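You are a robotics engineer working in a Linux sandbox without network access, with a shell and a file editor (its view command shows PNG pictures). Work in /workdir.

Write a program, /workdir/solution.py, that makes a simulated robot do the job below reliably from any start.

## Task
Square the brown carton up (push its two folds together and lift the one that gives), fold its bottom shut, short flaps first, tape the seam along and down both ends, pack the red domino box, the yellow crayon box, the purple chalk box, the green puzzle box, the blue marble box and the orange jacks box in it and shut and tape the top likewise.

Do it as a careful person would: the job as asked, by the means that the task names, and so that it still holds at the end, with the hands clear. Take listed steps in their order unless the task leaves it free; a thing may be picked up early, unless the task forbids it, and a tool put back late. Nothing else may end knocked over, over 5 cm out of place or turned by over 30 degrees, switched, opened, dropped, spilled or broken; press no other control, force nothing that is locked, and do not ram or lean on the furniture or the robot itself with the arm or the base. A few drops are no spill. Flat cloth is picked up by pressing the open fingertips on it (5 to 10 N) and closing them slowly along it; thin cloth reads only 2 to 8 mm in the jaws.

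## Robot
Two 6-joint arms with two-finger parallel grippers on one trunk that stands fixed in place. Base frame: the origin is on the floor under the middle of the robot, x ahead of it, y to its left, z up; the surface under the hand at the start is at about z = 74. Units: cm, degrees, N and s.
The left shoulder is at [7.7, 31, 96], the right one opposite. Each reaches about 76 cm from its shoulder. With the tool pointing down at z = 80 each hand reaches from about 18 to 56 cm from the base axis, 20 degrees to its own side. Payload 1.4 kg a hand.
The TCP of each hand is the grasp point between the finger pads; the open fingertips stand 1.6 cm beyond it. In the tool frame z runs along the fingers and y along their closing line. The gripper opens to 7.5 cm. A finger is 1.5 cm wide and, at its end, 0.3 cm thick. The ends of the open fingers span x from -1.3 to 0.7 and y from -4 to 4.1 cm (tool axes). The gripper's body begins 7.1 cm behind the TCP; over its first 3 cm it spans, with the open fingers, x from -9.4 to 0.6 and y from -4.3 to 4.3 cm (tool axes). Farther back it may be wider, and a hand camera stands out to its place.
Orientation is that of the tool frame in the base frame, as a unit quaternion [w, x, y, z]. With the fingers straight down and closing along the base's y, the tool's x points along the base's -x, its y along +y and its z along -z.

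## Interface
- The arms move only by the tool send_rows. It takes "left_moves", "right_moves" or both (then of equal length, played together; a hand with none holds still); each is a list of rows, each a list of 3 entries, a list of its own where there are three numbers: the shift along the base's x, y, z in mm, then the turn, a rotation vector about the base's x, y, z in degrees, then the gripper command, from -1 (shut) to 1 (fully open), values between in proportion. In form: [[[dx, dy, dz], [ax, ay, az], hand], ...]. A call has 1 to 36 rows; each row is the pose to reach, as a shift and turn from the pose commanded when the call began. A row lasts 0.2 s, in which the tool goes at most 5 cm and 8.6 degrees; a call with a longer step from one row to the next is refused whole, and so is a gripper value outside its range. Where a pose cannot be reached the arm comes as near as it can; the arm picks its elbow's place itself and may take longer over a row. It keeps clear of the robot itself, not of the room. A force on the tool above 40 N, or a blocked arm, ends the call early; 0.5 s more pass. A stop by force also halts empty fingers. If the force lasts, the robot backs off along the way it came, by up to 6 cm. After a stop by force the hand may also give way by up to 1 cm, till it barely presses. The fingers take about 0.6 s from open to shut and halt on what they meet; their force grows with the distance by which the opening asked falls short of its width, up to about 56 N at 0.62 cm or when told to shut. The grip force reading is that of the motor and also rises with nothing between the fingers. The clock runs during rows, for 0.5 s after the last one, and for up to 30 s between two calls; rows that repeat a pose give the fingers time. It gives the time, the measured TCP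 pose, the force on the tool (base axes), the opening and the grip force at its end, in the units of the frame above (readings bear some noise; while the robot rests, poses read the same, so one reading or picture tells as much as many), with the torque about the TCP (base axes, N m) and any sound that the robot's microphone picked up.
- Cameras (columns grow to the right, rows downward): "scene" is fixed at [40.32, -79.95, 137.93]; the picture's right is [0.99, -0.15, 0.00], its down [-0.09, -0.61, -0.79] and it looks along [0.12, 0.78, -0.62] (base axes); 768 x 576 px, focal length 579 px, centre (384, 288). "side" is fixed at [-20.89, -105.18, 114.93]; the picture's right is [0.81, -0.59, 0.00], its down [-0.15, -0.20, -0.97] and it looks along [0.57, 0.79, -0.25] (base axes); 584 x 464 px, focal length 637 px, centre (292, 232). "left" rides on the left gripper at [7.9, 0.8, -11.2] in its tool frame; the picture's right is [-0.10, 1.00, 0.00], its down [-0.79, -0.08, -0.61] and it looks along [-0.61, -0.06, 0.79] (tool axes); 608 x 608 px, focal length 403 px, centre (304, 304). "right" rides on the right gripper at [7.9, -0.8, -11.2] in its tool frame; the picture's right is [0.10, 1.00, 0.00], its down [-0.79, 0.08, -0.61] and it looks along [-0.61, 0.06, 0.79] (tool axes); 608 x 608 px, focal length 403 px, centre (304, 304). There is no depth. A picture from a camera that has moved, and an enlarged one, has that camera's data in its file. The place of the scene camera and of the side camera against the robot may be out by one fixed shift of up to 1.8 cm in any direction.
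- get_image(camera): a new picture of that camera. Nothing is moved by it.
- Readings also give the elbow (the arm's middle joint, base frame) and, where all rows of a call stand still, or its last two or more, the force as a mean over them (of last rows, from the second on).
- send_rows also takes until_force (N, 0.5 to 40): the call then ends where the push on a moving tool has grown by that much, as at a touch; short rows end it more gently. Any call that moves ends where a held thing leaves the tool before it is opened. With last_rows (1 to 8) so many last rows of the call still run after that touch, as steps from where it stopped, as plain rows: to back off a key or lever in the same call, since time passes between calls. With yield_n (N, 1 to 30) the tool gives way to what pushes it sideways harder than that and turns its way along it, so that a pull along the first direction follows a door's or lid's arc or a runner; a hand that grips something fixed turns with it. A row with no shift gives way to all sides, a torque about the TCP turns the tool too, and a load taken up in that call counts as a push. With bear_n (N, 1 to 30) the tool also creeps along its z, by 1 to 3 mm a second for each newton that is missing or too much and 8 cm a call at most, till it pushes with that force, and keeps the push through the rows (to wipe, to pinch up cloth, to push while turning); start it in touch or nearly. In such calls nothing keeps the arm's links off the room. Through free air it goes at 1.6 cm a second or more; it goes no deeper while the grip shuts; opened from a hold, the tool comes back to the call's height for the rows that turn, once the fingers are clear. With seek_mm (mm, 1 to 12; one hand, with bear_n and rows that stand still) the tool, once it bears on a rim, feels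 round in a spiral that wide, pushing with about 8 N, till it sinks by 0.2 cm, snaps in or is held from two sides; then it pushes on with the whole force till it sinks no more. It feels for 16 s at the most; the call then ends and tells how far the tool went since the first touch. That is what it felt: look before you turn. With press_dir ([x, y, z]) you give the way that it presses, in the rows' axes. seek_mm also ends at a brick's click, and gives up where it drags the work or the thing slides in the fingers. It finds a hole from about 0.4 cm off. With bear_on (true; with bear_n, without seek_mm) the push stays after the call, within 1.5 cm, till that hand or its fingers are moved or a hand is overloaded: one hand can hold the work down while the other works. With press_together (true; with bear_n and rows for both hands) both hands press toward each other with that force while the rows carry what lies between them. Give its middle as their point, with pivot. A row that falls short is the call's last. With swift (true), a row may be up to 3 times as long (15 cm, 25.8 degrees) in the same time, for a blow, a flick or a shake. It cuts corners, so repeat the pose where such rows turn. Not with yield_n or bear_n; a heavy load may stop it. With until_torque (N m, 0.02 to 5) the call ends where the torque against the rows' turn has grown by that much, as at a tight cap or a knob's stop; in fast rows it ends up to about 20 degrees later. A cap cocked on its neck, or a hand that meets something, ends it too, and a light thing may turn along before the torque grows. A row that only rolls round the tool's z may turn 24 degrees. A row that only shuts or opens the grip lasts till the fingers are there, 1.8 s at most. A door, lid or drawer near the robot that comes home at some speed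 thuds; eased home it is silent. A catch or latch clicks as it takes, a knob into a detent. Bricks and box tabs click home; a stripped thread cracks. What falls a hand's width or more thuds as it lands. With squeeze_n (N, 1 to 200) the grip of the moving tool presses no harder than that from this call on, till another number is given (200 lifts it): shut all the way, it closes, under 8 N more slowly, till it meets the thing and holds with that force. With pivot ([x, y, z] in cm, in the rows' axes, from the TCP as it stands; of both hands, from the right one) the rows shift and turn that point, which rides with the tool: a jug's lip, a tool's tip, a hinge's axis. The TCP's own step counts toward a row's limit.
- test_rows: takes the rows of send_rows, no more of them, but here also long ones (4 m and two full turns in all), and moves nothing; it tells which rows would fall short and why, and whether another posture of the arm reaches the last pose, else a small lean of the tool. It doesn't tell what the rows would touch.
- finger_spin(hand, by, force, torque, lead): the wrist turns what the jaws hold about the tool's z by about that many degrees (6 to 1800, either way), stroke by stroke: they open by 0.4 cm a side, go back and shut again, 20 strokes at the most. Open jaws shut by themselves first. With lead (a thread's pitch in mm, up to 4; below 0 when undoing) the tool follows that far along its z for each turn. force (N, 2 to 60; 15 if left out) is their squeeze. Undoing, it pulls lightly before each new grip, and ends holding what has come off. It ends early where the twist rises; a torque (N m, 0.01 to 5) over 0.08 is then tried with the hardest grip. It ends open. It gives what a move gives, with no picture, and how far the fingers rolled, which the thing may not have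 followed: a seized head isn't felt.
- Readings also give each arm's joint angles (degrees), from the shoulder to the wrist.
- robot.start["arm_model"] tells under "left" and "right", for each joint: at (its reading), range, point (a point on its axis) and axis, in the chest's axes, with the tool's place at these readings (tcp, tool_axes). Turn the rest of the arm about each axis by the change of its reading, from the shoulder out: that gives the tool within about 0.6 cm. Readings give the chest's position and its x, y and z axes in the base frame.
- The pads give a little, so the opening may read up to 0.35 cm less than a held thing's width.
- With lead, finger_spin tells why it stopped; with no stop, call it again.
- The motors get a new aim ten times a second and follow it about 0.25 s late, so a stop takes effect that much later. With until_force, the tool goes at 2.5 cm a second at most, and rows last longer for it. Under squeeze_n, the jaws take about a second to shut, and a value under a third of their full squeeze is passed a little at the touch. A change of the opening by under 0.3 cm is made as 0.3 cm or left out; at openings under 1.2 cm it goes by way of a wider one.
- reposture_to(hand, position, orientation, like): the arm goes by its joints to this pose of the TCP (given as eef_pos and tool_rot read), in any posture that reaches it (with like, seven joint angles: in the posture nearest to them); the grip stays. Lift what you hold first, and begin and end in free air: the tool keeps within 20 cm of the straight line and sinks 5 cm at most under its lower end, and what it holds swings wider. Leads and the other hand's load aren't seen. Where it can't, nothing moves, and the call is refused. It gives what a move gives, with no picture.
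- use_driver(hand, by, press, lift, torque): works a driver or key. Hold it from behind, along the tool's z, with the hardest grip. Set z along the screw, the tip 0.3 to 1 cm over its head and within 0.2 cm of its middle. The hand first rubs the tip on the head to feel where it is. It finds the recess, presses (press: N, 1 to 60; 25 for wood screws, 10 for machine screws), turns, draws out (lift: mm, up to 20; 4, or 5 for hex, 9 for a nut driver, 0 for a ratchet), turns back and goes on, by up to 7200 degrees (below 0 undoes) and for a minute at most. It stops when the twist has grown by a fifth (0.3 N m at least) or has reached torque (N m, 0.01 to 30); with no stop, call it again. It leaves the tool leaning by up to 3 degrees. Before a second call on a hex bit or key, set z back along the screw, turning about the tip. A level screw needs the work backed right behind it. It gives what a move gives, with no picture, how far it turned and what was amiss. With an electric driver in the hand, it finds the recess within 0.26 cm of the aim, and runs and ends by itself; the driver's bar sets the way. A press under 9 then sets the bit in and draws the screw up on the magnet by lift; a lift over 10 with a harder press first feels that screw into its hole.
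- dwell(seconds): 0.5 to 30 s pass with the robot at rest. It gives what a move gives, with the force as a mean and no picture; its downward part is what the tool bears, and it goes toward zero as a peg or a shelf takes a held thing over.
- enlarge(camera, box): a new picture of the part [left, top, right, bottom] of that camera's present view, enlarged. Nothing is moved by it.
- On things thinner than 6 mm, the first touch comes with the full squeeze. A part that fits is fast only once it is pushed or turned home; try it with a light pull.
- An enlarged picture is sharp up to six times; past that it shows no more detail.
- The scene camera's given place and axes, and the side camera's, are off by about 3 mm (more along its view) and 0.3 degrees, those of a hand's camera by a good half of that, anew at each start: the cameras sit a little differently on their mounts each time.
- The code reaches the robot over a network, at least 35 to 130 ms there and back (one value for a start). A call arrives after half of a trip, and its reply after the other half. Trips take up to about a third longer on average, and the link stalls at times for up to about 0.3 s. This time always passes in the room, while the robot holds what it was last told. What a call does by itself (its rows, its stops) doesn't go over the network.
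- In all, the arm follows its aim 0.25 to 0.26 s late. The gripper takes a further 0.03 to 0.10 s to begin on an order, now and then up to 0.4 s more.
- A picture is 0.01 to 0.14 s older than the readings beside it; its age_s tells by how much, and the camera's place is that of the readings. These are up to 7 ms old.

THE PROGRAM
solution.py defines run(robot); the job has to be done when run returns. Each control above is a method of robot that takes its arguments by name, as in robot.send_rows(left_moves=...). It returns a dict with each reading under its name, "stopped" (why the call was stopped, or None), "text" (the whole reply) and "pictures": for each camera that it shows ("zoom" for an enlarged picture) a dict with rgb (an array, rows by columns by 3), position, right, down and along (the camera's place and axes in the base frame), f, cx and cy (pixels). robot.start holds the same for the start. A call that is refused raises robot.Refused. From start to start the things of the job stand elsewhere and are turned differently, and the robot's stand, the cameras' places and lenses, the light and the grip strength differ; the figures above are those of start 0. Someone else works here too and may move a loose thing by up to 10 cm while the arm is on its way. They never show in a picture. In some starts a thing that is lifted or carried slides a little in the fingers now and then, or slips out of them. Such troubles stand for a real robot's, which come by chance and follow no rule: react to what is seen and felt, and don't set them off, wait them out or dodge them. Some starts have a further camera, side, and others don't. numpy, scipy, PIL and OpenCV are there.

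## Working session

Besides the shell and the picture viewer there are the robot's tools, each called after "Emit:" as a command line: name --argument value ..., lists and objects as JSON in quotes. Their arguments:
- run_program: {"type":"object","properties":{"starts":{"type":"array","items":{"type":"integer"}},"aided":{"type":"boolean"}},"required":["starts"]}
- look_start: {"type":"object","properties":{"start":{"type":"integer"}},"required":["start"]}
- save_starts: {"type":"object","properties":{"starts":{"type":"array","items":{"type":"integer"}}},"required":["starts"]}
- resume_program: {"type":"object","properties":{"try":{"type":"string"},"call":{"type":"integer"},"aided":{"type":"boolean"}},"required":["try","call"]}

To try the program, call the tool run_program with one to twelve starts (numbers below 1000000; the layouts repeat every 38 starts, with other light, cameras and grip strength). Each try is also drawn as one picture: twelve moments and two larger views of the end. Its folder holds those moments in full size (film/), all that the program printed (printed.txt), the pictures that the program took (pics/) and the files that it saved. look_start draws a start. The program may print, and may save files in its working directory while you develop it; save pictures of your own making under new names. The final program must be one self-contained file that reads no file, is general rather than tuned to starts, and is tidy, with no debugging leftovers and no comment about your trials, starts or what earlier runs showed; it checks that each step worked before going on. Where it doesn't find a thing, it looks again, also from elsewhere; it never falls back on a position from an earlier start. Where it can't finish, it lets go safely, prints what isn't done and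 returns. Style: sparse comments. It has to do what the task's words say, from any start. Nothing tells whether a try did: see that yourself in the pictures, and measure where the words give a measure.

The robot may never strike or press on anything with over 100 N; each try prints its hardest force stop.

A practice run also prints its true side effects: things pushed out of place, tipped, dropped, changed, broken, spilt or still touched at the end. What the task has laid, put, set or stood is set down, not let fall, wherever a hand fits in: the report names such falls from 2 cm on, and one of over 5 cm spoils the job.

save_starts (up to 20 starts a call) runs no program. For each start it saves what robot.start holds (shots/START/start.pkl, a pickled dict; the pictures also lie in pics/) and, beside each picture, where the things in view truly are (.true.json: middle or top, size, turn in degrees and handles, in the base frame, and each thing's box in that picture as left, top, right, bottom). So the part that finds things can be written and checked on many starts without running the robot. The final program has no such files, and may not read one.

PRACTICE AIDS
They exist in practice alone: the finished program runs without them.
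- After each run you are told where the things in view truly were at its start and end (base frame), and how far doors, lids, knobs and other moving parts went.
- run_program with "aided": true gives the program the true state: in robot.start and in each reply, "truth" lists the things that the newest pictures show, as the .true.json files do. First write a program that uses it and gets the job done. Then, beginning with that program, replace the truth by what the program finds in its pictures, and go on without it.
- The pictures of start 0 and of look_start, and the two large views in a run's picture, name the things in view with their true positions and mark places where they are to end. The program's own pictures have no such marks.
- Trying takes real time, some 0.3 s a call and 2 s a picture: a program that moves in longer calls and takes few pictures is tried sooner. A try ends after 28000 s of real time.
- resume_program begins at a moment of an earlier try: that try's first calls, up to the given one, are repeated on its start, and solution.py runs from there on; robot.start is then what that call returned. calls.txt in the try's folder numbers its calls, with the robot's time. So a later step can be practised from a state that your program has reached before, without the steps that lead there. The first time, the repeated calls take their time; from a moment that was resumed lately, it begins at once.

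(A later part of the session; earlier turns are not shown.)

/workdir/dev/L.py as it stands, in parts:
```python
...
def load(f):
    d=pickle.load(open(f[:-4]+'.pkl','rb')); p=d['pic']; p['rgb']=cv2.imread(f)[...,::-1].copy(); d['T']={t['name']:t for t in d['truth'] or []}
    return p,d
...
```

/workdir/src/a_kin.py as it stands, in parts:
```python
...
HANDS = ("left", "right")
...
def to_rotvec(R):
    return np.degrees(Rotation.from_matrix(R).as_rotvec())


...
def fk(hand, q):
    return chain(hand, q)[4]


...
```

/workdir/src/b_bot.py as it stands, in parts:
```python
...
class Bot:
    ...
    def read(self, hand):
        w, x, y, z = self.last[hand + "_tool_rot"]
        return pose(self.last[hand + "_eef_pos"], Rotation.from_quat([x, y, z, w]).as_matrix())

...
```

Emit:
run_program --starts '[8,3,21]' --aided true

```text
start 8: the program ran to its end; ended at 102 s after 102 calls; force stops 0; side effects: none; picture: runs/011_start8/film.png
truly, at the start (base frame, cm): brown carton middle [43.2, -19.4, 74.2], turned -92.0 degrees; red domino box middle [41.5, 15.8, 75.7], turned -13.0 degrees; brown carton inside top [39.2, -19.3, 81.8], turned -92.0 degrees; yellow crayon box middle [42.1, 4.5, 75.1], turned 111.0 degrees; purple chalk box middle [69.0, 16.5, 75.3], turned -173.0 degrees; green puzzle box middle [57.2, 28.9, 75.8], turned 40.0 degrees; blue marble box middle [37.2, 27.4, 75.8], turned -57.0 degrees; orange jacks box middle [59.5, 2.6, 75.5], turned -144.0 degrees; brown carton left bottom flap middle [35.3, -15.7, 74.8], turned to 0.0 degrees (shut 90.0, open 0.0); brown carton front bottom flap middle [34.8, -19.1, 74.2], turned to 0.0 degrees (shut 90.0, open 0.0); brown carton left wall middle [43.3, -15.9,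 74.8], turned to 2.0 degrees (shut 90.0, open 0.0); brown carton back bottom flap middle [34.3, -34.1, 75.1], turned to 0.0 degrees (shut 90.0, open 0.0); brown carton back wall middle [42.7, -34.4, 75.1], turned to 178.0 degrees (shut 90.0, open 0.0); brown carton left top flap middle [51.3, -16.2, 74.8], turned to 0.0 degrees (shut 90.0, open 0.0); brown carton front top flap middle [51.6, -19.7, 74.2], turned to 0.0 degrees (shut 90.0, open 0.0); brown carton right bottom flap middle [34.6, -37.7, 74.4], turned to -0.0 degrees (shut 90.0, open 0.0)
truly, at the end (base frame, cm): brown carton middle [43.2, -19.4, 74.2], turned -92.0 degrees; red domino box middle [41.5, 15.8, 75.7], turned -13.0 degrees; brown carton inside top [39.2, -19.3, 81.8], turned -92.0 degrees; yellow crayon box middle [42.1, 4.5, 75.1], turned 111.0 degrees; purple chalk box middle [69.0, 16.5, 75.3], turned -173.0 degrees; green puzzle box middle [57.2, 28.9, 75.8], turned 40.0 degrees; blue marble box middle [37.2, 27.4, 75.8], turned -57.0 degrees; orange jacks box middle [59.5, 2.6, 75.5], turned -144.0 degrees; brown carton right bottom flap middle [34.6, -37.7, 74.4], turned to -0.0 degrees (shut 90.0, open 0.0); brown carton back bottom flap middle [34.3, -34.1, 75.1], turned to 0.0 degrees (shut 90.0, open 0.0); brown carton right wall middle [42.6, -37.9, 74.4], turned to 2.0 degrees (shut 90.0, open 0.0); brown carton back wall middle [42.7, -34.4, 75.1], turned to 178.0 degrees (shut 90.0, open 0.0); brown carton front bottom flap middle [34.8, -19.1, 74.2], turned to 0.0 degrees (shut 90.0, open 0.0); brown carton right top flap middle [50.6, -38.2, 74.4], turned to -0.0 degrees (shut 90.0, open 0.0); brown carton back top flap middle [51.1, -34.7, 75.1], turned to 0.0 degrees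 (shut 90.0, open 0.0); brown carton left bottom flap middle [35.3, -15.7, 74.8], turned to 0.0 degrees (shut 90.0, open 0.0)
truly, parts that move: brown carton left bottom flap turns from 90 (shut) to 0 (open) degrees: 0 at the start, 0 to 0 on the way, 0 at the end; brown carton front bottom flap turns from 90 (shut) to 0 (open) degrees: 0 at the start, 0 to 0 on the way, 0 at the end; brown carton left wall turns from 90 (shut) to 0 (open) degrees: 2 at the start, 2 to 2 on the way, 2 at the end; brown carton back bottom flap turns from 90 (shut) to 0 (open) degrees: 0 at the start, 0 to 0 on the way, 0 at the end; brown carton back wall turns from 90 (shut) to 0 (open) degrees: 178 at the start, 178 to 178 on the way, 178 at the end; brown carton left top flap turns from 90 (shut) to 0 (open) degrees: 0 at the start, 0 to 0 on the way, 0 at the end; brown carton front top flap turns from 90 (shut) to 0 (open) degrees: 0 at the start, 0 to 0 on the way, 0 at the end; brown carton right bottom flap turns from 90 (shut) to 0 (open) degrees: -0 at the start, -0 to -0 on the way, -0 at the end

start 3: the program ran to its end; ended at 97 s after 102 calls; force stops 0; side effects: none; picture: runs/011_start3/film.png
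truly, at the start (base frame, cm): brown carton middle [38.5, -9.5, 74.2], turned -90.0 degrees; red domino box middle [23.6, 7.3, 75.7], turned 71.0 degrees; brown carton inside top [34.5, -9.5, 81.8], turned -90.0 degrees; yellow crayon box middle [57.1, 17.6, 75.1], turned 79.0 degrees; purple chalk box middle [36.5, 6.6, 75.3], turned 33.0 degrees; green puzzle box middle [40.7, 22.1, 75.8], turned 7.0 degrees; blue marble box middle [44.9, 32.4, 75.8], turned 15.0 degrees; orange jacks box middle [54.2, 28.5, 75.5], turned 30.0 degrees; brown carton left bottom flap middle [30.5, -6.0, 74.8], turned to 0.0 degrees (shut 90.0, open 0.0); brown carton front bottom flap middle [30.1, -9.5, 74.2], turned to 0.0 degrees (shut 90.0, open 0.0); brown carton left wall middle [38.5, -6.0, 74.8], turned to 2.0 degrees (shut 90.0, open 0.0); brown carton back bottom flap middle [30.1, -24.5, 75.1], turned to 0.0 degrees (shut 90.0, open 0.0); brown carton left top flap middle [46.5, -6.0, 74.8], turned to 0.0 degrees (shut 90.0, open 0.0); brown carton front top flap middle [46.9, -9.5, 74.2], turned to 0.0 degrees (shut 90.0, open 0.0); brown carton back wall middle [38.5, -24.5, 75.1], turned to 178.0 degrees (shut 90.0, open 0.0); brown carton right bottom flap middle [30.5, -28.0, 74.4], turned to -0.0 degrees (shut 90.0, open 0.0)
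truly, at the end (base frame, cm): red domino box middle [23.6, 7.3, 75.7], turned 71.0 degrees; brown carton inside top [34.5, -9.5, 81.8], turned -90.0 degrees; yellow crayon box middle [57.1, 17.6, 75.1], turned 79.0 degrees; purple chalk box middle [36.5, 6.6, 75.3], turned 33.0 degrees; green puzzle box middle [40.7, 22.1, 75.8], turned 7.0 degrees; blue marble box middle [44.9, 32.4, 75.8], turned 15.0 degrees; orange jacks box middle [54.2, 28.5, 75.5], turned 30.0 degrees; red tape gun middle [39.4, -51.1, 76.9], turned 10.0 degrees; brown carton right bottom flap middle [30.5, -28.0, 74.4], turned to -0.0 degrees (shut 90.0, open 0.0); brown carton back bottom flap middle [30.1, -24.5, 75.1], turned to 0.0 degrees (shut 90.0, open 0.0); brown carton right wall middle [38.5, -28.0, 74.4], turned to 2.0 degrees (shut 90.0, open 0.0); brown carton back wall middle [38.5, -24.5, 75.1], turned to 178.0 degrees (shut 90.0, open 0.0); brown carton right top flap middle [46.5, -28.0, 74.4], turned to -0.0 degrees (shut 90.0, open 0.0); pink gift tray middle [40.0, 67.8, 76.5], turned -90.0 degrees; brown carton back top flap middle [46.9, -24.5, 75.1], turned to 0.0 degrees (shut 90.0, open 0.0); brown carton front bottom flap middle [30.1, -9.5, 74.2], turned to 0.0 degrees (shut 90.0, open 0.0)
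truly, parts that move: brown carton left bottom flap turns from 90 (shut) to 0 (open) degrees: 0 at the start, 0 to 0 on the way, 0 at the end; brown carton front bottom flap turns from 90 (shut) to 0 (open) degrees: 0 at the start, 0 to 0 on the way, 0 at the end; brown carton left wall turns from 90 (shut) to 0 (open) degrees: 2 at the start, 2 to 2 on the way, 2 at the end; brown carton back bottom flap turns from 90 (shut) to 0 (open) degrees: 0 at the start, 0 to 0 on the way, 0 at the end; brown carton left top flap turns from 90 (shut) to 0 (open) degrees: 0 at the start, 0 to 0 on the way, 0 at the end; brown carton front top flap turns from 90 (shut) to 0 (open) degrees: 0 at the start, 0 to 0 on the way, 0 at the end; brown carton back wall turns from 90 (shut) to 0 (open) degrees: 178 at the start, 178 to 178 on the way, 178 at the end; brown carton right bottom flap turns from 90 (shut) to 0 (open) degrees: -0 at the start, -0 to -0 on the way, -0 at the end

start 21: the program ran to its end; ended at 107 s after 102 calls; force stops 0; side effects: none; picture: runs/011_start21/film.png
truly, at the start (base frame, cm): brown carton middle [48.5, -4.5, 74.2], turned -90.0 degrees; red domino box middle [34.6, 12.3, 75.7], turned 7.0 degrees; brown carton inside top [44.5, -4.5, 81.8], turned -90.0 degrees; yellow crayon box middle [50.0, 15.4, 75.1], turned 163.0 degrees; purple chalk box middle [66.4, 17.4, 75.3], turned 67.0 degrees; green puzzle box middle [61.0, 29.3, 75.8], turned -37.0 degrees; blue marble box middle [38.6, 22.1, 75.8], turned 28.0 degrees; orange jacks box middle [50.6, 37.6, 75.5], turned -176.0 degrees; brown carton left bottom flap middle [40.5, -1.0, 74.8], turned to 0.0 degrees (shut 90.0, open 0.0); brown carton front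 bottom flap middle [40.1, -4.5, 74.2], turned to 0.0 degrees (shut 90.0, open 0.0); brown carton back bottom flap middle [40.1, -19.5, 75.1], turned to 0.0 degrees (shut 90.0, open 0.0); brown carton left wall middle [48.5, -1.0, 74.8], turned to 2.0 degrees (shut 90.0, open 0.0); brown carton right bottom flap middle [40.5, -23.0, 74.4], turned to -0.0 degrees (shut 90.0, open 0.0); brown carton back wall middle [48.5, -19.5, 75.1], turned to 178.0 degrees (shut 90.0, open 0.0); brown carton right wall middle [48.5, -23.0, 74.4], turned to 2.0 degrees (shut 90.0, open 0.0); brown carton left top flap middle [56.5, -1.0, 74.8], turned to 0.0 degrees (shut 90.0, open 0.0)
truly, at the end (base frame, cm): brown carton middle [48.5, -4.5, 74.2], turned -90.0 degrees; red domino box middle [34.6, 12.3, 75.7], turned 7.0 degrees; brown carton inside top [44.5, -4.5, 81.8], turned -90.0 degrees; yellow crayon box middle [50.0, 15.4, 75.1], turned 163.0 degrees; purple chalk box middle [66.4, 17.4, 75.3], turned 67.0 degrees; green puzzle box middle [61.0, 29.3, 75.8], turned -37.0 degrees; blue marble box middle [38.6, 22.1, 75.8], turned 28.0 degrees; orange jacks box middle [50.6, 37.6, 75.5], turned -176.0 degrees; red tape gun middle [49.4, -46.1, 76.9], turned 10.0 degrees; brown carton right bottom flap middle [40.5, -23.0, 74.4], turned to -0.0 degrees (shut 90.0, open 0.0); brown carton back bottom flap middle [40.1, -19.5, 75.1], turned to 0.0 degrees (shut 90.0, open 0.0); brown carton right wall middle [48.5, -23.0, 74.4], turned to 2.0 degrees (shut 90.0, open 0.0); brown carton back wall middle [48.5, -19.5, 75.1], turned to 178.0 degrees (shut 90.0, open 0.0)
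truly, parts that move: brown carton left bottom flap turns from 90 (shut) to 0 (open) degrees: 0 at the start, 0 to 0 on the way, 0 at the end; brown carton front bottom flap turns from 90 (shut) to 0 (open) degrees: 0 at the start, 0 to 0 on the way, 0 at the end; brown carton back bottom flap turns from 90 (shut) to 0 (open) degrees: 0 at the start, 0 to 0 on the way, 0 at the end; brown carton left wall turns from 90 (shut) to 0 (open) degrees: 2 at the start, 2 to 2 on the way, 2 at the end; brown carton right bottom flap turns from 90 (shut) to 0 (open) degrees: -0 at the start, -0 to -0 on the way, -0 at the end; brown carton back wall turns from 90 (shut) to 0 (open) degrees: 178 at the start, 178 to 178 on the way, 178 at the end; brown carton right wall turns from 90 (shut) to 0 (open) degrees: 2 at the start, 2 to 2 on the way, 2 at the end; brown carton left top flap turns from 90 (shut) to 0 (open) degrees: 0 at the start, 0 to 0 on the way, 0 at the end
```

```bash
cd /workdir; cat >> dev/L.py <<'E'
def jac(h,q):
    T=fk(h,q); J=np.zeros((6,6))
    for i in range(6):
        d=np.zeros(6); d[i]=.01; U=fk(h,q+d)
        J[:3,i]=(U[:3,3]-T[:3,3])/100/np.radians(.01); J[3:,i]=to_rotvec(U[:3,:3]@T[:3,:3].T)/.01
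    return J
E
python3 - <<'E'
exec(open('dev/L.py').read())
for r in sorted(glob.glob('runs/011_*')):
  data,c=pickle.load(open(r+'/data.pkl','rb'))
  for h in HANDS:
    D=[d for d in data if d['h']==h and not d['why']]
    e=np.array([d['qc']-d['q'] for d in D]); dq=np.array([d['q']-d['q0'] for d in D])
    tau=np.array([jac(h,d['q']).T@np.r_[d['F'],d['M']] for d in D])
    print(r,h,len(D),'creep',np.abs([d['q']-d['q1'] for d in D]).max(0))
    for j in range(6):
        m=np.abs(dq[:,j])>3
        A=np.c_[np.sign(dq[m,j]),np.ones(m.sum())]; s=np.linalg.lstsq(A,e[m,j],rcond=None)[0]
        k=np.polyfit(np.radians(e[:,j]),-tau[:,j],1)
        print('  j',j+1,'dead,bias',s,'res',(e[m,j]-A@s).std().round(2),'kp,tau0',k, 'res',(np.polyval(k,np.radians(e[:,j]))+tau[:,j]).std().round(2))
E
```

```text
runs/011_start21 left 22 creep [0.1 0.4 0.6 1.1 0.5 0.2]
  j 1 dead,bias [0.13 0.21] res 0.05 kp,tau0 [14.91 -0.07] res 0.49
  j 2 dead,bias [ 1.39 -0.08] res 0.02 kp,tau0 [-2.48 -0.28] res 0.91
  j 3 dead,bias [ 1.07 -0.32] res 0.33 kp,tau0 [73.74  0.12] res 0.89
  j 4 dead,bias [1.59 0.03] res 0.62 kp,tau0 [-3.93 -0.08] res 1.21
  j 5 dead,bias [ 1.57 -0.17] res 0.39 kp,tau0 [-0.66  0.04] res 0.18
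  j 6 dead,bias [ 1.48 -0.1 ] res 0.53 kp,tau0 [3.7  0.02] res 0.14
runs/011_start21 right 22 creep [0.1 0.3 0.7 0.8 1.2 1.8]
  j 1 dead,bias [ 0.3  -0.03] res 0.15 kp,tau0 [ 4.54 -0.02] res 0.62
  j 2 dead,bias [ 1.23 -0.09] res 0.32 kp,tau0 [-8.26 -0.1 ] res 0.55
  j 3 dead,bias [ 0.87 -0.  ] res 0.41 kp,tau0 [63.45  0.11] res 0.92
  j 4 dead,bias [1.26 0.07] res 0.69 kp,tau0 [-3.21 -0.02] res 1.05
  j 5 dead,bias [1.09 0.09] res 0.27 kp,tau0 [ 4.01 -0.02] res 0.14
  j 6 dead,bias [ 1.57 -0.16] res 0.9 kp,tau0 [-0.56  0.01] res 0.1
runs/011_start3 left 22 creep [0.3 0.3 0.3 1.2 0.8 2.5]
  j 1 dead,bias [0.38 0.08] res 0.1 kp,tau0 [-6.14 -0.08] res 0.69
  j 2 dead,bias [ 1.25 -0.1 ] res 0.23 kp,tau0 [-3.46 -0.21] res 0.69
  j 3 dead,bias [ 0.86 -0.1 ] res 0.55 kp,tau0 [67.97 -0.1 ] res 0.95
  j 4 dead,bias [1.02 0.03] res 0.54 kp,tau0 [26.   -0.28] res 0.97
  j 5 dead,bias [ 1.44 -0.11] res 0.48 kp,tau0 [ 3.46 -0.  ] res 0.15
  j 6 dead,bias [1.42 0.31] res 0.8 kp,tau0 [3.21 0.01] res 0.12
runs/011_start3 right 18 creep [0.1 0.2 0.1 0.5 0.5 1.6]
  j 1 dead,bias [0.36 0.14] res 0.19 kp,tau0 [26.47 -0.  ] res 0.43
  j 2 dead,bias [0.99 0.04] res 0.4 kp,tau0 [ 2.65 -0.11] res 0.25
  j 3 dead,bias [ 0.3  -0.97] res 0.98 kp,tau0 [11.03 -0.1 ] res 0.71
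  j 4 dead,bias [1.02 0.79] res 1.04 kp,tau0 [ 1.03 -0.13] res 0.52
  j 5 dead,bias [ 1.93 -0.4 ] res 0.56 kp,tau0 [1.36 0.08] res 0.13
  j 6 dead,bias [1.   0.63] res 0.63 kp,tau0 [ 2.84 -0.03] res 0.08
runs/011_start8 left 22 creep [0.1 0.1 0.4 1.7 0.6 1.7]
  j 1 dead,bias [0.2  0.11] res 0.06 kp,tau0 [46.63 -0.6 ] res 0.96
  j 2 dead,bias [ 1.44 -0.18] res 0.54 kp,tau0 [-0.32 -0.35] res 0.64
  j 3 dead,bias [ 0.75 -0.12] res 0.92 kp,tau0 [54.51 -0.39] res 0.78
  j 4 dead,bias [ 1.26 -0.09] res 0.76 kp,tau0 [ 5.81 -0.68] res 0.85
  j 5 dead,bias [ 1.51 -0.32] res 0.41 kp,tau0 [-0.56  0.09] res 0.27
  j 6 dead,bias [1.33 0.28] res 0.68 kp,tau0 [ 2.63 -0.04] res 0.13
runs/011_start8 right 22 creep [0.1 0.2 0.2 0.7 0.6 1.2]
  j 1 dead,bias [0.38 0.06] res 0.19 kp,tau0 [-13.78   0.35] res 0.6
  j 2 dead,bias [0.52 0.52] res 0.11 kp,tau0 [ 5.99 -0.32] res 0.36
  j 3 dead,bias [ 0.42 -0.42] res 0.4 kp,tau0 [53.75 -0.  ] res 0.47
  j 4 dead,bias [0.6  0.06] res 0.15 kp,tau0 [ 3.88 -0.21] res 0.58
  j 5 dead,bias [1.79 0.13] res 0.54 kp,tau0 [5.51 0.11] res 0.19
  j 6 dead,bias [ 1.57 -0.09] res 0.84 kp,tau0 [ 3.54 -0.04] res 0.11
```

```bash
cd /workdir && ls && cat src/a_kin.py && cat src/b_bot.py && cat exp/devlib.py && cat mk.sh v.sh && cat dev/L.py
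```

```text
__pycache__
dev
exp
mk.sh
pics
runs
shots
solution.py
src
start0
v.sh
import numpy as np
import cv2
from scipy import ndimage
from scipy.optimize import least_squares, minimize
from scipy.spatial.transform import Rotation

# ---------------------------------------------------------------- geometry

X, Y, Z = np.eye(3)
TABLE = 74.0
HANDS = ("left", "right")
DOWN = np.diag([-1.0, 1.0, -1.0])
Q_LOW = np.array([-148.0, -88, 2, -88, 2, -118])
Q_HIGH = np.array([173.0, 118, 175, 88, 178, 118])
UPPER, FORE, FORE_BEND, WRIST = 26.4, 25.224, 13.76, 7.4
TCP_FROM_WRIST = np.array([4.4, 0, 16.63])


def vec(*a):
    return np.array(a, float)


def unit(v):
    return np.asarray(v, float) / (np.linalg.norm(v) + 1e-12)


def sind(a):
    return np.sin(np.radians(a))


def cosd(a):
    return np.cos(np.radians(a))


def atand(y, x):
    return np.degrees(np.arctan2(y, x))


def wrap(a, period=360.0):
    return (a + period / 2) % period - period / 2


def rot(axis, deg):
    return cv2.Rodrigues(unit(axis) * np.radians(deg))[0]


def from_rotvec(deg):
    return cv2.Rodrigues(np.radians(np.asarray(deg, float)))[0]


def to_rotvec(R):
    return np.degrees(Rotation.from_matrix(R).as_rotvec())


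def pose(p=(0, 0, 0), R=np.eye(3)):
    T = np.eye(4)
    T[:3, :3], T[:3, 3] = R, p
    return T


def inv(T):
    return pose(-T[:3, :3].T @ T[:3, 3], T[:3, :3].T)


def apply(T, pts):
    return np.asarray(pts, float) @ T[:3, :3].T + T[:3, 3]


def shifted(T, d):
    return pose(T[:3, 3] + d, T[:3, :3])


def turned(T, R, about):
    return pose(about + R @ (T[:3, 3] - about), R @ T[:3, :3])


def blend(A, B, t):
    turn = to_rotvec(B[:3, :3] @ A[:3, :3].T)
    return pose(A[:3, 3] + t * (B[:3, 3] - A[:3, 3]), from_rotvec(turn * t) @ A[:3, :3])


def gap(A, B):
    return np.linalg.norm(A[:3, 3] - B[:3, 3]), np.linalg.norm(to_rotvec(B[:3, :3] @ A[:3, :3].T))


def aim(z, x):
    """Tool axes with the fingers along z and the camera's side as near to x as can be."""
    z = unit(z)
    y = unit(np.cross(z, x))
    return np.column_stack([np.cross(y, z), y, z])


def side_of(hand):
    return 1.0 if hand == "left" else -1.0


def arm_base(hand):
    return vec(6, 30 * side_of(hand), 96)


def chain(hand, q):
    """Shoulder, elbow, wrist pitch joint, wrist centre and the tool's pose."""
    s = side_of(hand)
    yaw = rot(Z, -s * q[0])
    shoulder = arm_base(hand) + 2 * yaw[:, 0]
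    elbow = shoulder + UPPER * yaw @ vec(sind(q[1]), 0, cosd(q[1]))
    a = q[1] + q[2] - FORE_BEND
    pitch = elbow + FORE * yaw @ vec(sind(a), 0, cosd(a))
    Rp = yaw @ rot(Y, q[1] + q[2] + q[3] - 180)
    wrist = pitch - WRIST * Rp[:, 2]
    R = Rp @ rot(X, s * (q[4] - 90)) @ rot(Z, s * q[5]) @ DOWN
    return shoulder, elbow, pitch, wrist, pose(wrist + R @ TCP_FROM_WRIST, R)


def fk(hand, q):
    return chain(hand, q)[4]


def ik(hand, T):
    """Joint angles, and their margin in degrees to the nearest limit (negative: out of reach)."""
    s = side_of(hand)
    w = T[:3, 3] - T[:3, :3] @ TCP_FROM_WRIST - arm_base(hand)
    yaw = atand(w[1], w[0])
    M = rot(Z, -yaw) @ T[:3, :3] @ DOWN
    roll = -np.degrees(np.arcsin(np.clip(M[1, 2], -1, 1)))
    pitch, spin = atand(M[0, 2], M[2, 2]), atand(M[1, 0], M[1, 1])
    r, h = np.hypot(w[0], w[1]) - 2 + WRIST * sind(pitch), w[2] + WRIST * cosd(pitch)
    d = np.hypot(r, h)
    bend = np.degrees(np.arccos(np.clip((d * d - UPPER ** 2 - FORE ** 2) / (2 * UPPER * FORE), -1, 1)))
    q2 = atand(r, h) - atand(FORE * sind(bend), UPPER + FORE * cosd(bend))
    q3 = bend + FORE_BEND
    q = vec(-s * yaw, q2, q3, pitch + 180 - q2 - q3, 90 + s * roll, s * spin)
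    stretch = 6 * (UPPER + FORE - 0.4 - d)
    return q, min((q - Q_LOW).min(), (Q_HIGH - q).min(), stretch)


# ---------------------------------------------------------------- motion


class Failure(Exception):
    pass


class Bot:
    """Keeps track of the commanded poses, so that moves can be given in the base frame."""

    def __init__(self, robot):
        self.robot = robot
        self.last = robot.start
        self.cmd = {h: self.read(h) for h in HANDS}
        self.grip = {h: 2 * self.width(h) / 7.5 - 1 if self.width(h) < 7.4 else 1.0 for h in HANDS}

    def read(self, hand):
        w, x, y, z = self.last[hand + "_tool_rot"]
        return pose(self.last[hand + "_eef_pos"], Rotation.from_quat([x, y, z, w]).as_matrix())

    def joints(self, hand):
        return np.delete(np.array(self.last[hand + "_joint angles"], float), 2)

    def force(self, hand):
        return np.array(self.last[hand + "_contact_force"], float)

    def width(self, hand):
        return float(self.last[hand + "_gripper_width"])

    def play(self, poses, grips=None, **options):
        """Sends one row for each pose. Returns the reason if the rows were cut short."""
        count = max(len(p) for p in poses.values())
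        for first in range(0, count, 36):
            moves, ends = {}, {}
            for hand, path in poses.items():
                start, rows = self.cmd[hand], []
                for i in range(first, min(count, first + 36)):
                    T = path[min(i, len(path) - 1)]
                    g = self.grip[hand]
                    if grips and hand in grips:
                        g = grips[hand][min(i, len(grips[hand]) - 1)]
                    turn = to_rotvec(T[:3, :3] @ start[:3, :3].T)
                    rows.append([(10 * (T[:3, 3] - start[:3, 3])).tolist(), turn.tolist(), float(g)])
                moves[hand + "_moves"], ends[hand] = rows, (T, g)
            self.last = self.robot.send_rows(**moves, **options)
            short = [k for k in self.last if "out of reach" in k]
            why = self.last["stopped"] or (short[0] + ": " + str(self.last[short[0]]) if short else None)
            for hand, (T, g) in ends.items():
                self.cmd[hand], self.grip[hand] = (self.read(hand) if why else T), g
            if why:
                return why
        return None

    def move(self, step=2.5, turn=7.0, hold=0, **ways):
        """Straight lines through each hand's waypoints; the hands pass their waypoints together."""
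        options = {k: ways.pop(k) for k in list(ways) if k not in HANDS}
        ways = {h: [self.cmd[h]] + (list(w) if isinstance(w, list) else [w]) for h, w in ways.items()}
        legs = max(len(w) for w in ways.values())
        poses = {h: [] for h in ways}
        for i in range(1, legs):
            ends = {h: (w[min(i - 1, len(w) - 1)], w[min(i, len(w) - 1)]) for h, w in ways.items()}
            n = max(max(gap(*e)[0] / step, gap(*e)[1] / turn) for e in ends.values())
            n = max(1, int(np.ceil(n - 1e-6)))
            for h, e in ends.items():
                poses[h] += [blend(*e, (k + 1) / n) for k in range(n)]
        return self.play({h: p + p[-1:] * hold for h, p in poses.items()}, **options)

    def swing(self, step=3.5, turn=7.5, **goals):
        """Moves by the joints, through each hand's waypoints."""
        poses = {}
        for hand, goal in goals.items():
            qs = [ik(hand, T)[0] for T in [self.cmd[hand]] + (goal if isinstance(goal, list) else [goal])]
            poses[hand] = []
            for a, b in zip(qs, qs[1:]):
                probe = [fk(hand, a + (b - a) * t) for t in np.linspace(0, 1, 9)]
                n = 8 * max(max(gap(A, B)[0] / step, gap(A, B)[1] / turn) for A, B in zip(probe, probe[1:]))
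                n = max(1, int(np.ceil(n)))
                poses[hand] += [fk(hand, a + (b - a) * (k + 1) / n) for k in range(n)]
        return self.play(poses)

    def jaws(self, rows=4, squeeze=None, **widths):
        """Sets the openings, in cm."""
        options = {} if squeeze is None else {"squeeze_n": squeeze}
        grips = {h: [np.clip(2 * w / 7.5 - 1, -1, 1)] for h, w in widths.items()}
        return self.play({h: [self.cmd[h]] * rows for h in widths}, grips, **options)

    def picture(self, camera, box=None):
        if box is None:
            return self.robot.get_image(camera=camera)["pictures"][camera]
        return self.robot.enlarge(camera=camera, box=[int(round(b)) for b in box])["pictures"]["zoom"]


def project(pic, pts):
    d = np.asarray(pts, float) - pic["position"]
    depth = np.maximum(d @ pic["along"], 1e-3)
    return np.stack([pic["cx"] + pic["f"] * (d @ pic["right"]) / depth,
                     pic["cy"] + pic["f"] * (d @ pic["down"]) / depth], -1)


# ---- development helpers
import json, pickle, time, os
np.set_printoptions(precision=2, suppress=True, linewidth=200)
_LOG = open('log.txt', 'a')
def log(*a):
    print(*a, file=_LOG, flush=True)
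def truth(r):
    return {t['name']: t for t in r.get('truth', [])}
def cstate(T):
    c = T.get('brown carton')
    s = f"{c['centre']} yaw {c['yaw']} tilt {c['tilt']}" if c else '-'
    for k, t in T.items():
        if k.startswith('brown carton') and 'now' in t:
            s += ' ' + ''.join(w[0] for w in k.split()[2:]) + '=' + str(t['now'])
    return s
def stat(b, tag='', hands=HANDS):
    for h in hands:
        A, B = b.cmd[h], b.read(h)
        log(f"[{b.last['clock']}] {tag} {h[0]} cmd{A[:3,3]} err{B[:3,3]-A[:3,3]} rot{to_rotvec(B[:3,:3]@A[:3,:3].T)} F{b.force(h)} M{np.array(b.last[h+'_wrist_torque'])} w{b.width(h)} q{b.joints(h).round(0)}")
    extra = {k: v for k, v in b.last.items() if k not in ('text','truth','pictures','clock','chest position','chest axes','arm_model') and not k.startswith(('left_','right_')) and 'joints allow' not in k and v}
    if extra: log('   ', extra)
def snap(b, tag, centre=None, r=22, cams=('scene',)):
    for cam in cams:
        if centre is None or cam in HANDS:
            rep = b.robot.get_image(camera=cam); p = rep['pictures'][cam]
        else:
            if cam not in _CAM: _CAM[cam] = b.picture(cam)
            c = _CAM[cam]; uv = project(c, centre); H, W = c['rgb'].shape[:2]
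            s = c['f'] * r / ((np.asarray(centre) - c['position']) @ c['along'])
            box = [max(0, uv[0]-s*4/3), max(0, uv[1]-s), min(W, uv[0]+s*4/3), min(H, uv[1]+s)]
            rep = b.robot.enlarge(camera=cam, box=[int(v) for v in box]); p = rep['pictures']['zoom']
        _N[0] += 1
        name = f's{_N[0]:03d}_{tag}_{cam}'
        cv2.imwrite(name + '.png', p['rgb'][..., ::-1])
        pickle.dump(dict(pic={k: v for k, v in p.items() if k != 'rgb'}, truth=rep.get('truth'), last={k: v for k, v in b.last.items() if k not in ('pictures','truth')}), open(name + '.pkl', 'wb'))
        if 'truth' in rep and cam == cams[-1]: log('  TRUE', tag, cstate(truth(rep)))
    return truth(rep)
_CAM = {}; _N = [0]
def settle(b, n=3, tol=0.2, **goals):
    for i in range(n):
        todo = {}
        for h, T in goals.items():
            M = b.read(h); d, a = gap(T, M)
            if d > tol or a > 1.0:
                todo[h] = pose(b.cmd[h][:3,3] + T[:3,3]-M[:3,3], T[:3,:3]@M[:3,:3].T@b.cmd[h][:3,:3])
        if not todo: break
        b.move(**todo)
def tipat(p, R, ahead=1.6):
    return pose(np.asarray(p,float) - R[:,2]*ahead, R)
class Counter:
    def __init__(self, robot, n=0):
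        self._r, self.n, self.start, self.Refused = robot, n, robot.start, robot.Refused
    def __getattr__(self, name):
        f = getattr(self._r, name)
        def g(**k):
            self.n += 1
            return f(**k)
        return g
def begin(robot, ck=None):
    if ck is None:
        return Bot(Counter(robot)), {}
    d = pickle.load(open('/workdir/runs/' + ck + '.ck', 'rb'))
    rob = Counter(robot, d['n']); rob.start = d['last']
    b = Bot(rob); b.__dict__.update(d['bot']); _N[0] = d['N']
    return b, d['state']
def checkpoint(b, name, **state):
    pickle.dump(dict(n=b.robot.n, last=b.last, N=_N[0], state=state, bot={k: v for k, v in b.__dict__.items() if k != 'robot'}), open(name + '.ck', 'wb'))
    log('CHECKPOINT', name, 'call', b.robot.n)
def peek(b, tag=''):
    T = truth(b.robot.get_image(camera='side')); log('  TRUE', tag, cstate(T)); return T
def brief(b, tag, hands=HANDS):
    log(f"[{b.last['clock']}] {tag} " + ' | '.join(f"{h[0]} {b.read(h)[:3,3].round(1)} e{(b.read(h)[:3,3]-b.cmd[h][:3,3]).round(1)} r{to_rotvec(b.read(h)[:3,:3]@b.cmd[h][:3,:3].T).round(0)} F{b.force(h).round(0)}" for h in hands), b.last['stopped'] or '')
#!/bin/bash
# usage: mk.sh exp/file.py  -> solution.py = src/*.py + devlib + file
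cd /workdir; cat src/*.py exp/devlib.py "$@" > solution.py; python3 -m py_compile solution.py && echo built
#!/bin/bash
# usage: v.sh cols width [glob] [rundir]
cd /workdir; d=${4:-$(ls -d runs/* | tail -1)}; python3 dev/mont.py pics/a.png $1 $2 $(ls $d/s${3:-*}.png)
import glob as _g
exec(''.join(open(f).read() for f in sorted(_g.glob('/workdir/src/*.py'))))
np.set_printoptions(precision=2, suppress=True, linewidth=200)
import pickle, json, glob, os, sys
def load(f):
    d=pickle.load(open(f[:-4]+'.pkl','rb')); p=d['pic']; p['rgb']=cv2.imread(f)[...,::-1].copy(); d['T']={t['name']:t for t in d['truth'] or []}
    return p,d
def loadj(f):
    p={k:(np.array(v) if isinstance(v,list) else v) for k,v in json.load(open(f[:-4]+'.json')).items()}; p['rgb']=cv2.imread(f)[...,::-1].copy(); return p
def warp(p,T,xr,yr,s=30,grid=True):
    xs=np.arange(xr[0],xr[1],1/s); ys=np.arange(yr[1],yr[0],-1/s)
    U,V=np.meshgrid(xs,ys)
    uv=project(p,apply(T,np.stack([U,V,0*U],-1)))
    im=cv2.remap(p['rgb'],uv[...,0].astype(np.float32)-.5,uv[...,1].astype(np.float32)-.5,cv2.INTER_CUBIC)
    if grid:
        for x in range(int(np.ceil(xr[0])),int(xr[1])+1):
            for y in range(int(np.ceil(yr[0])),int(yr[1])+1):
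                c=(int((x-xr[0])*s),int((yr[1]-y)*s))
                cv2.circle(im,c,2 if x%5==0 and y%5==0 else 1,(255,255,255) if x%5==0 and y%5==0 else (0,255,0),-1)
                if x%5==0 and y%5==0: cv2.putText(im,f'{x},{y}',(c[0]+3,c[1]-3),0,0.35,(255,255,255),1)
    return im
def save(name,im): cv2.imwrite('/workdir/pics/'+name+'.png',np.ascontiguousarray(im[...,::-1]))
def jac(h,q):
    T=fk(h,q); J=np.zeros((6,6))
    for i in range(6):
        d=np.zeros(6); d[i]=.01; U=fk(h,q+d)
        J[:3,i]=(U[:3,3]-T[:3,3])/100/np.radians(.01); J[3:,i]=to_rotvec(U[:3,:3]@T[:3,:3].T)/.01
    return J
```

```bash
cd /workdir && cat exp/e2.py && ls runs && cat runs/010_start8/log.txt | head -80
```

```text
def run(robot):
    b,_=begin(robot); T=truth(robot.start); c=T['brown carton']
    C=pose((*c['centre'][:2],TABLE),rot(Z,c['yaw'])); u,v=C[:3,0],C[:3,1]
    P=lambda a,bb,z: apply(C,(a,bb,z))
    RL=aim(-Z*cosd(38)+u*sind(38), -v)
    b.jaws(left=0,right=0)
    b.swing(left=tipat(P(-12,0,6),RL),right=tipat(P(28.5,0,6),aim(-Z,-v)))
    b.move(left=tipat(P(-12,0,-1.2),RL),step=1)
    for lam,g in ((0,0),(-15,0),(-28,0),(40,0.8),(40,1.2)):
        RR=aim(-Z*cosd(lam)-u*sind(lam), -v)
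        b.move(right=tipat(P(28,0,4),RR)); b.jaws(right=g)
        b.move(right=tipat(P(28,0,-1+g/2*sind(lam)),RR),step=1); brief(b,f'down {lam} {g}',['right'])
        z0=b.read('right')[2,3]
        for k in range(6):
            b.move(right=shifted(b.cmd['right'],Z*.4))
            if b.read('right')[2,3]>z0+.08: break
        brief(b,'hover',['right'])
        b.move(right=shifted(b.cmd['right'],-u*6),step=.7); brief(b,'push'); peek(b)
        for k in range(3):
            b.move(right=shifted(b.cmd['right'],-u*2+Z*1),step=.7); brief(b,'push',['right']); T=peek(b)
        snap(b,f'l{lam}',P(20,0,5),r=14,cams=('side',))
        if max(t['now'] for k,t in T.items() if k.endswith(('left wall','right wall')))>5: break
        b.move(right=[shifted(b.cmd['right'],u*5-Z*2),shifted(b.cmd['right'],u*13-Z*2)],step=1)
        T=peek(b); c=T.get('brown carton',c)
        C=pose((*c['centre'][:2],TABLE),rot(Z,c['yaw'])); u,v=C[:3,0],C[:3,1]
    checkpoint(b,'open',C=C)
003_start10
004_start0
005_start10
005_start12
005_start15
005_start27
005_start5
005_start6
006_start5
007_start5
008_start8
009_start8
010_start8
011_start21
011_start3
011_start8
[12.6] down 0 0 r [ 42.5 -47.7  75.6] e[ 0.3 -0.3  1. ] r[-0. -0. -0.] F[ 0. -1.  2.] 
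[15.9] hover r [ 42.4 -47.6  75.7] e[ 0.2 -0.3 -0.5] r[-0. -0. -0.] F[ 2. -0. -1.] 
[18.3] push l [43.8 -6.5 75.8] e[ 0.2 -0.1  1.8] r[-1. -0. -0.] F[-3.  2.  5.] | r [ 42.4 -43.9  75.6] e[ 0.  -2.5 -0.5] r[-4.  0.  0.] F[ 4. -8. -2.] 
  TRUE  [42.9, -17.8, 74.2] yaw -91.0 tilt 0 rw=2.0 lw=2.0 ltf=0.0 rbf=-0.0 rtf=-0.0 bw=178.0 lbf=0.0 bbf=0.0
[19.9] push r [ 42.8 -43.4  76.8] e[ 0.3 -4.  -0.4] r[-7. -0.  0.] F[  4. -10.  -2.] 
  TRUE  [43.1, -17.4, 74.5] yaw -90.0 tilt 2 rw=2.0 lw=2.0 ltf=0.0 rbf=-0.0 rtf=-0.0 bw=178.0 lbf=0.0 bbf=0.0
[21.4] push r [ 43.5 -42.9  78.2] e[ 0.9 -5.5 -0. ] r[-9. -2.  0.] F[  4. -13.  -1.] 
  TRUE  [43.6, -17.2, 74.9] yaw -90.0 tilt 4 rw=2.0 lw=2.0 ltf=0.0 rbf=-0.0 rtf=-0.0 bw=178.0 lbf=0.0 bbf=0.0
[22.9] push r [ 43.9 -42.2  79.4] e[ 1.2 -6.8  0.2] r[-12.  -2.   0.] F[  4. -15.   0.] 
  TRUE  [43.9, -16.7, 75.3] yaw -90.0 tilt 6 rw=2.0 lw=2.0 ltf=0.0 rbf=-0.0 rtf=-0.0 bw=178.0 lbf=0.0 bbf=0.0
  TRUE l0 [43.9, -16.6, 75.3] yaw -90.0 tilt 6 rw=2.0 lw=2.0 ltf=0.0 rbf=-0.0 rtf=-0.0 bw=178.0 lbf=0.0 bbf=0.0
  TRUE  [43.8, -15.8, 74.2] yaw -92.0 tilt 0 lw=2.0 ltf=0.0 lbf=0.0 rw=2.0 ftf=-0.0 fbf=-0.0 rbf=-0.1 rtf=-0.1
[31.0] down -15 0 r [ 43.3 -43.4  75.5] e[ 0.4 -0.   1. ] r[ 1. -1.  1.] F[-1.  0.  3.] 
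[34.2] hover r [ 43.2 -43.4  75.6] e[ 0.3  0.  -0.5] r[ 1. -0.  1.] F[ 4. -0. -1.] 
[36.7] push l [44.8 -4.8 75.8] e[1.1 1.6 1.7] r[-0.  1.  2.] F[0. 9. 9.] | r [ 43.1 -41.6  76.3] e[ 0.  -4.2  0.1] r[-7.  0. -1.] F[  4. -11.  -1.] 
  TRUE  [43.4, -15.8, 74.4] yaw -92.0 tilt 1 rw=2.0 lw=2.0 ltf=0.0 rtf=-0.1 bw=178.0 rbf=-0.1 lbf=0.0 btf=0.1
[38.2] push r [ 43.  -40.8  77.2] e[-0.1 -5.5  0.1] r[-9.  1. -1.] F[  1. -13.  -2.] 
  TRUE  [43.3, -15.2, 74.7] yaw -92.0 tilt 2 rw=2.0 lw=2.0 ltf=0.0 rtf=-0.1 bw=178.0 rbf=-0.1 lbf=0.0 ftf=-0.0
[39.7] push r [ 42.6 -39.8  78.7] e[-0.6 -6.4  0.6] r[-12.   1.  -1.] F[ -1. -16.  -1.] 
  TRUE  [43.1, -14.6, 74.2] yaw -92.0 tilt 0 rw=14.1 lw=14.1 ltf=0.0 rtf=-0.1 bw=165.9 rbf=-0.1 lbf=0.0 ftf=0.0
[41.2] push r [ 42.5 -38.6  80.4] e[-0.8 -7.3  1.3] r[-14.   2.  -1.] F[ -2. -17.   1.] 
  TRUE  [43.0, -14.1, 74.2] yaw -93.0 tilt 0 rw=21.3 lw=21.3 ltf=0.0 rtf=-0.1 bw=158.7 rbf=-0.1 lbf=0.0 ftf=0.0
  TRUE l-15 [43.0, -14.1, 74.2] yaw -93.0 tilt 0 rw=21.3 lw=21.3 ltf=0.0 rtf=-0.1 bw=158.7 rbf=-0.1 lbf=0.0 ftf=0.0
CHECKPOINT open call 38
```

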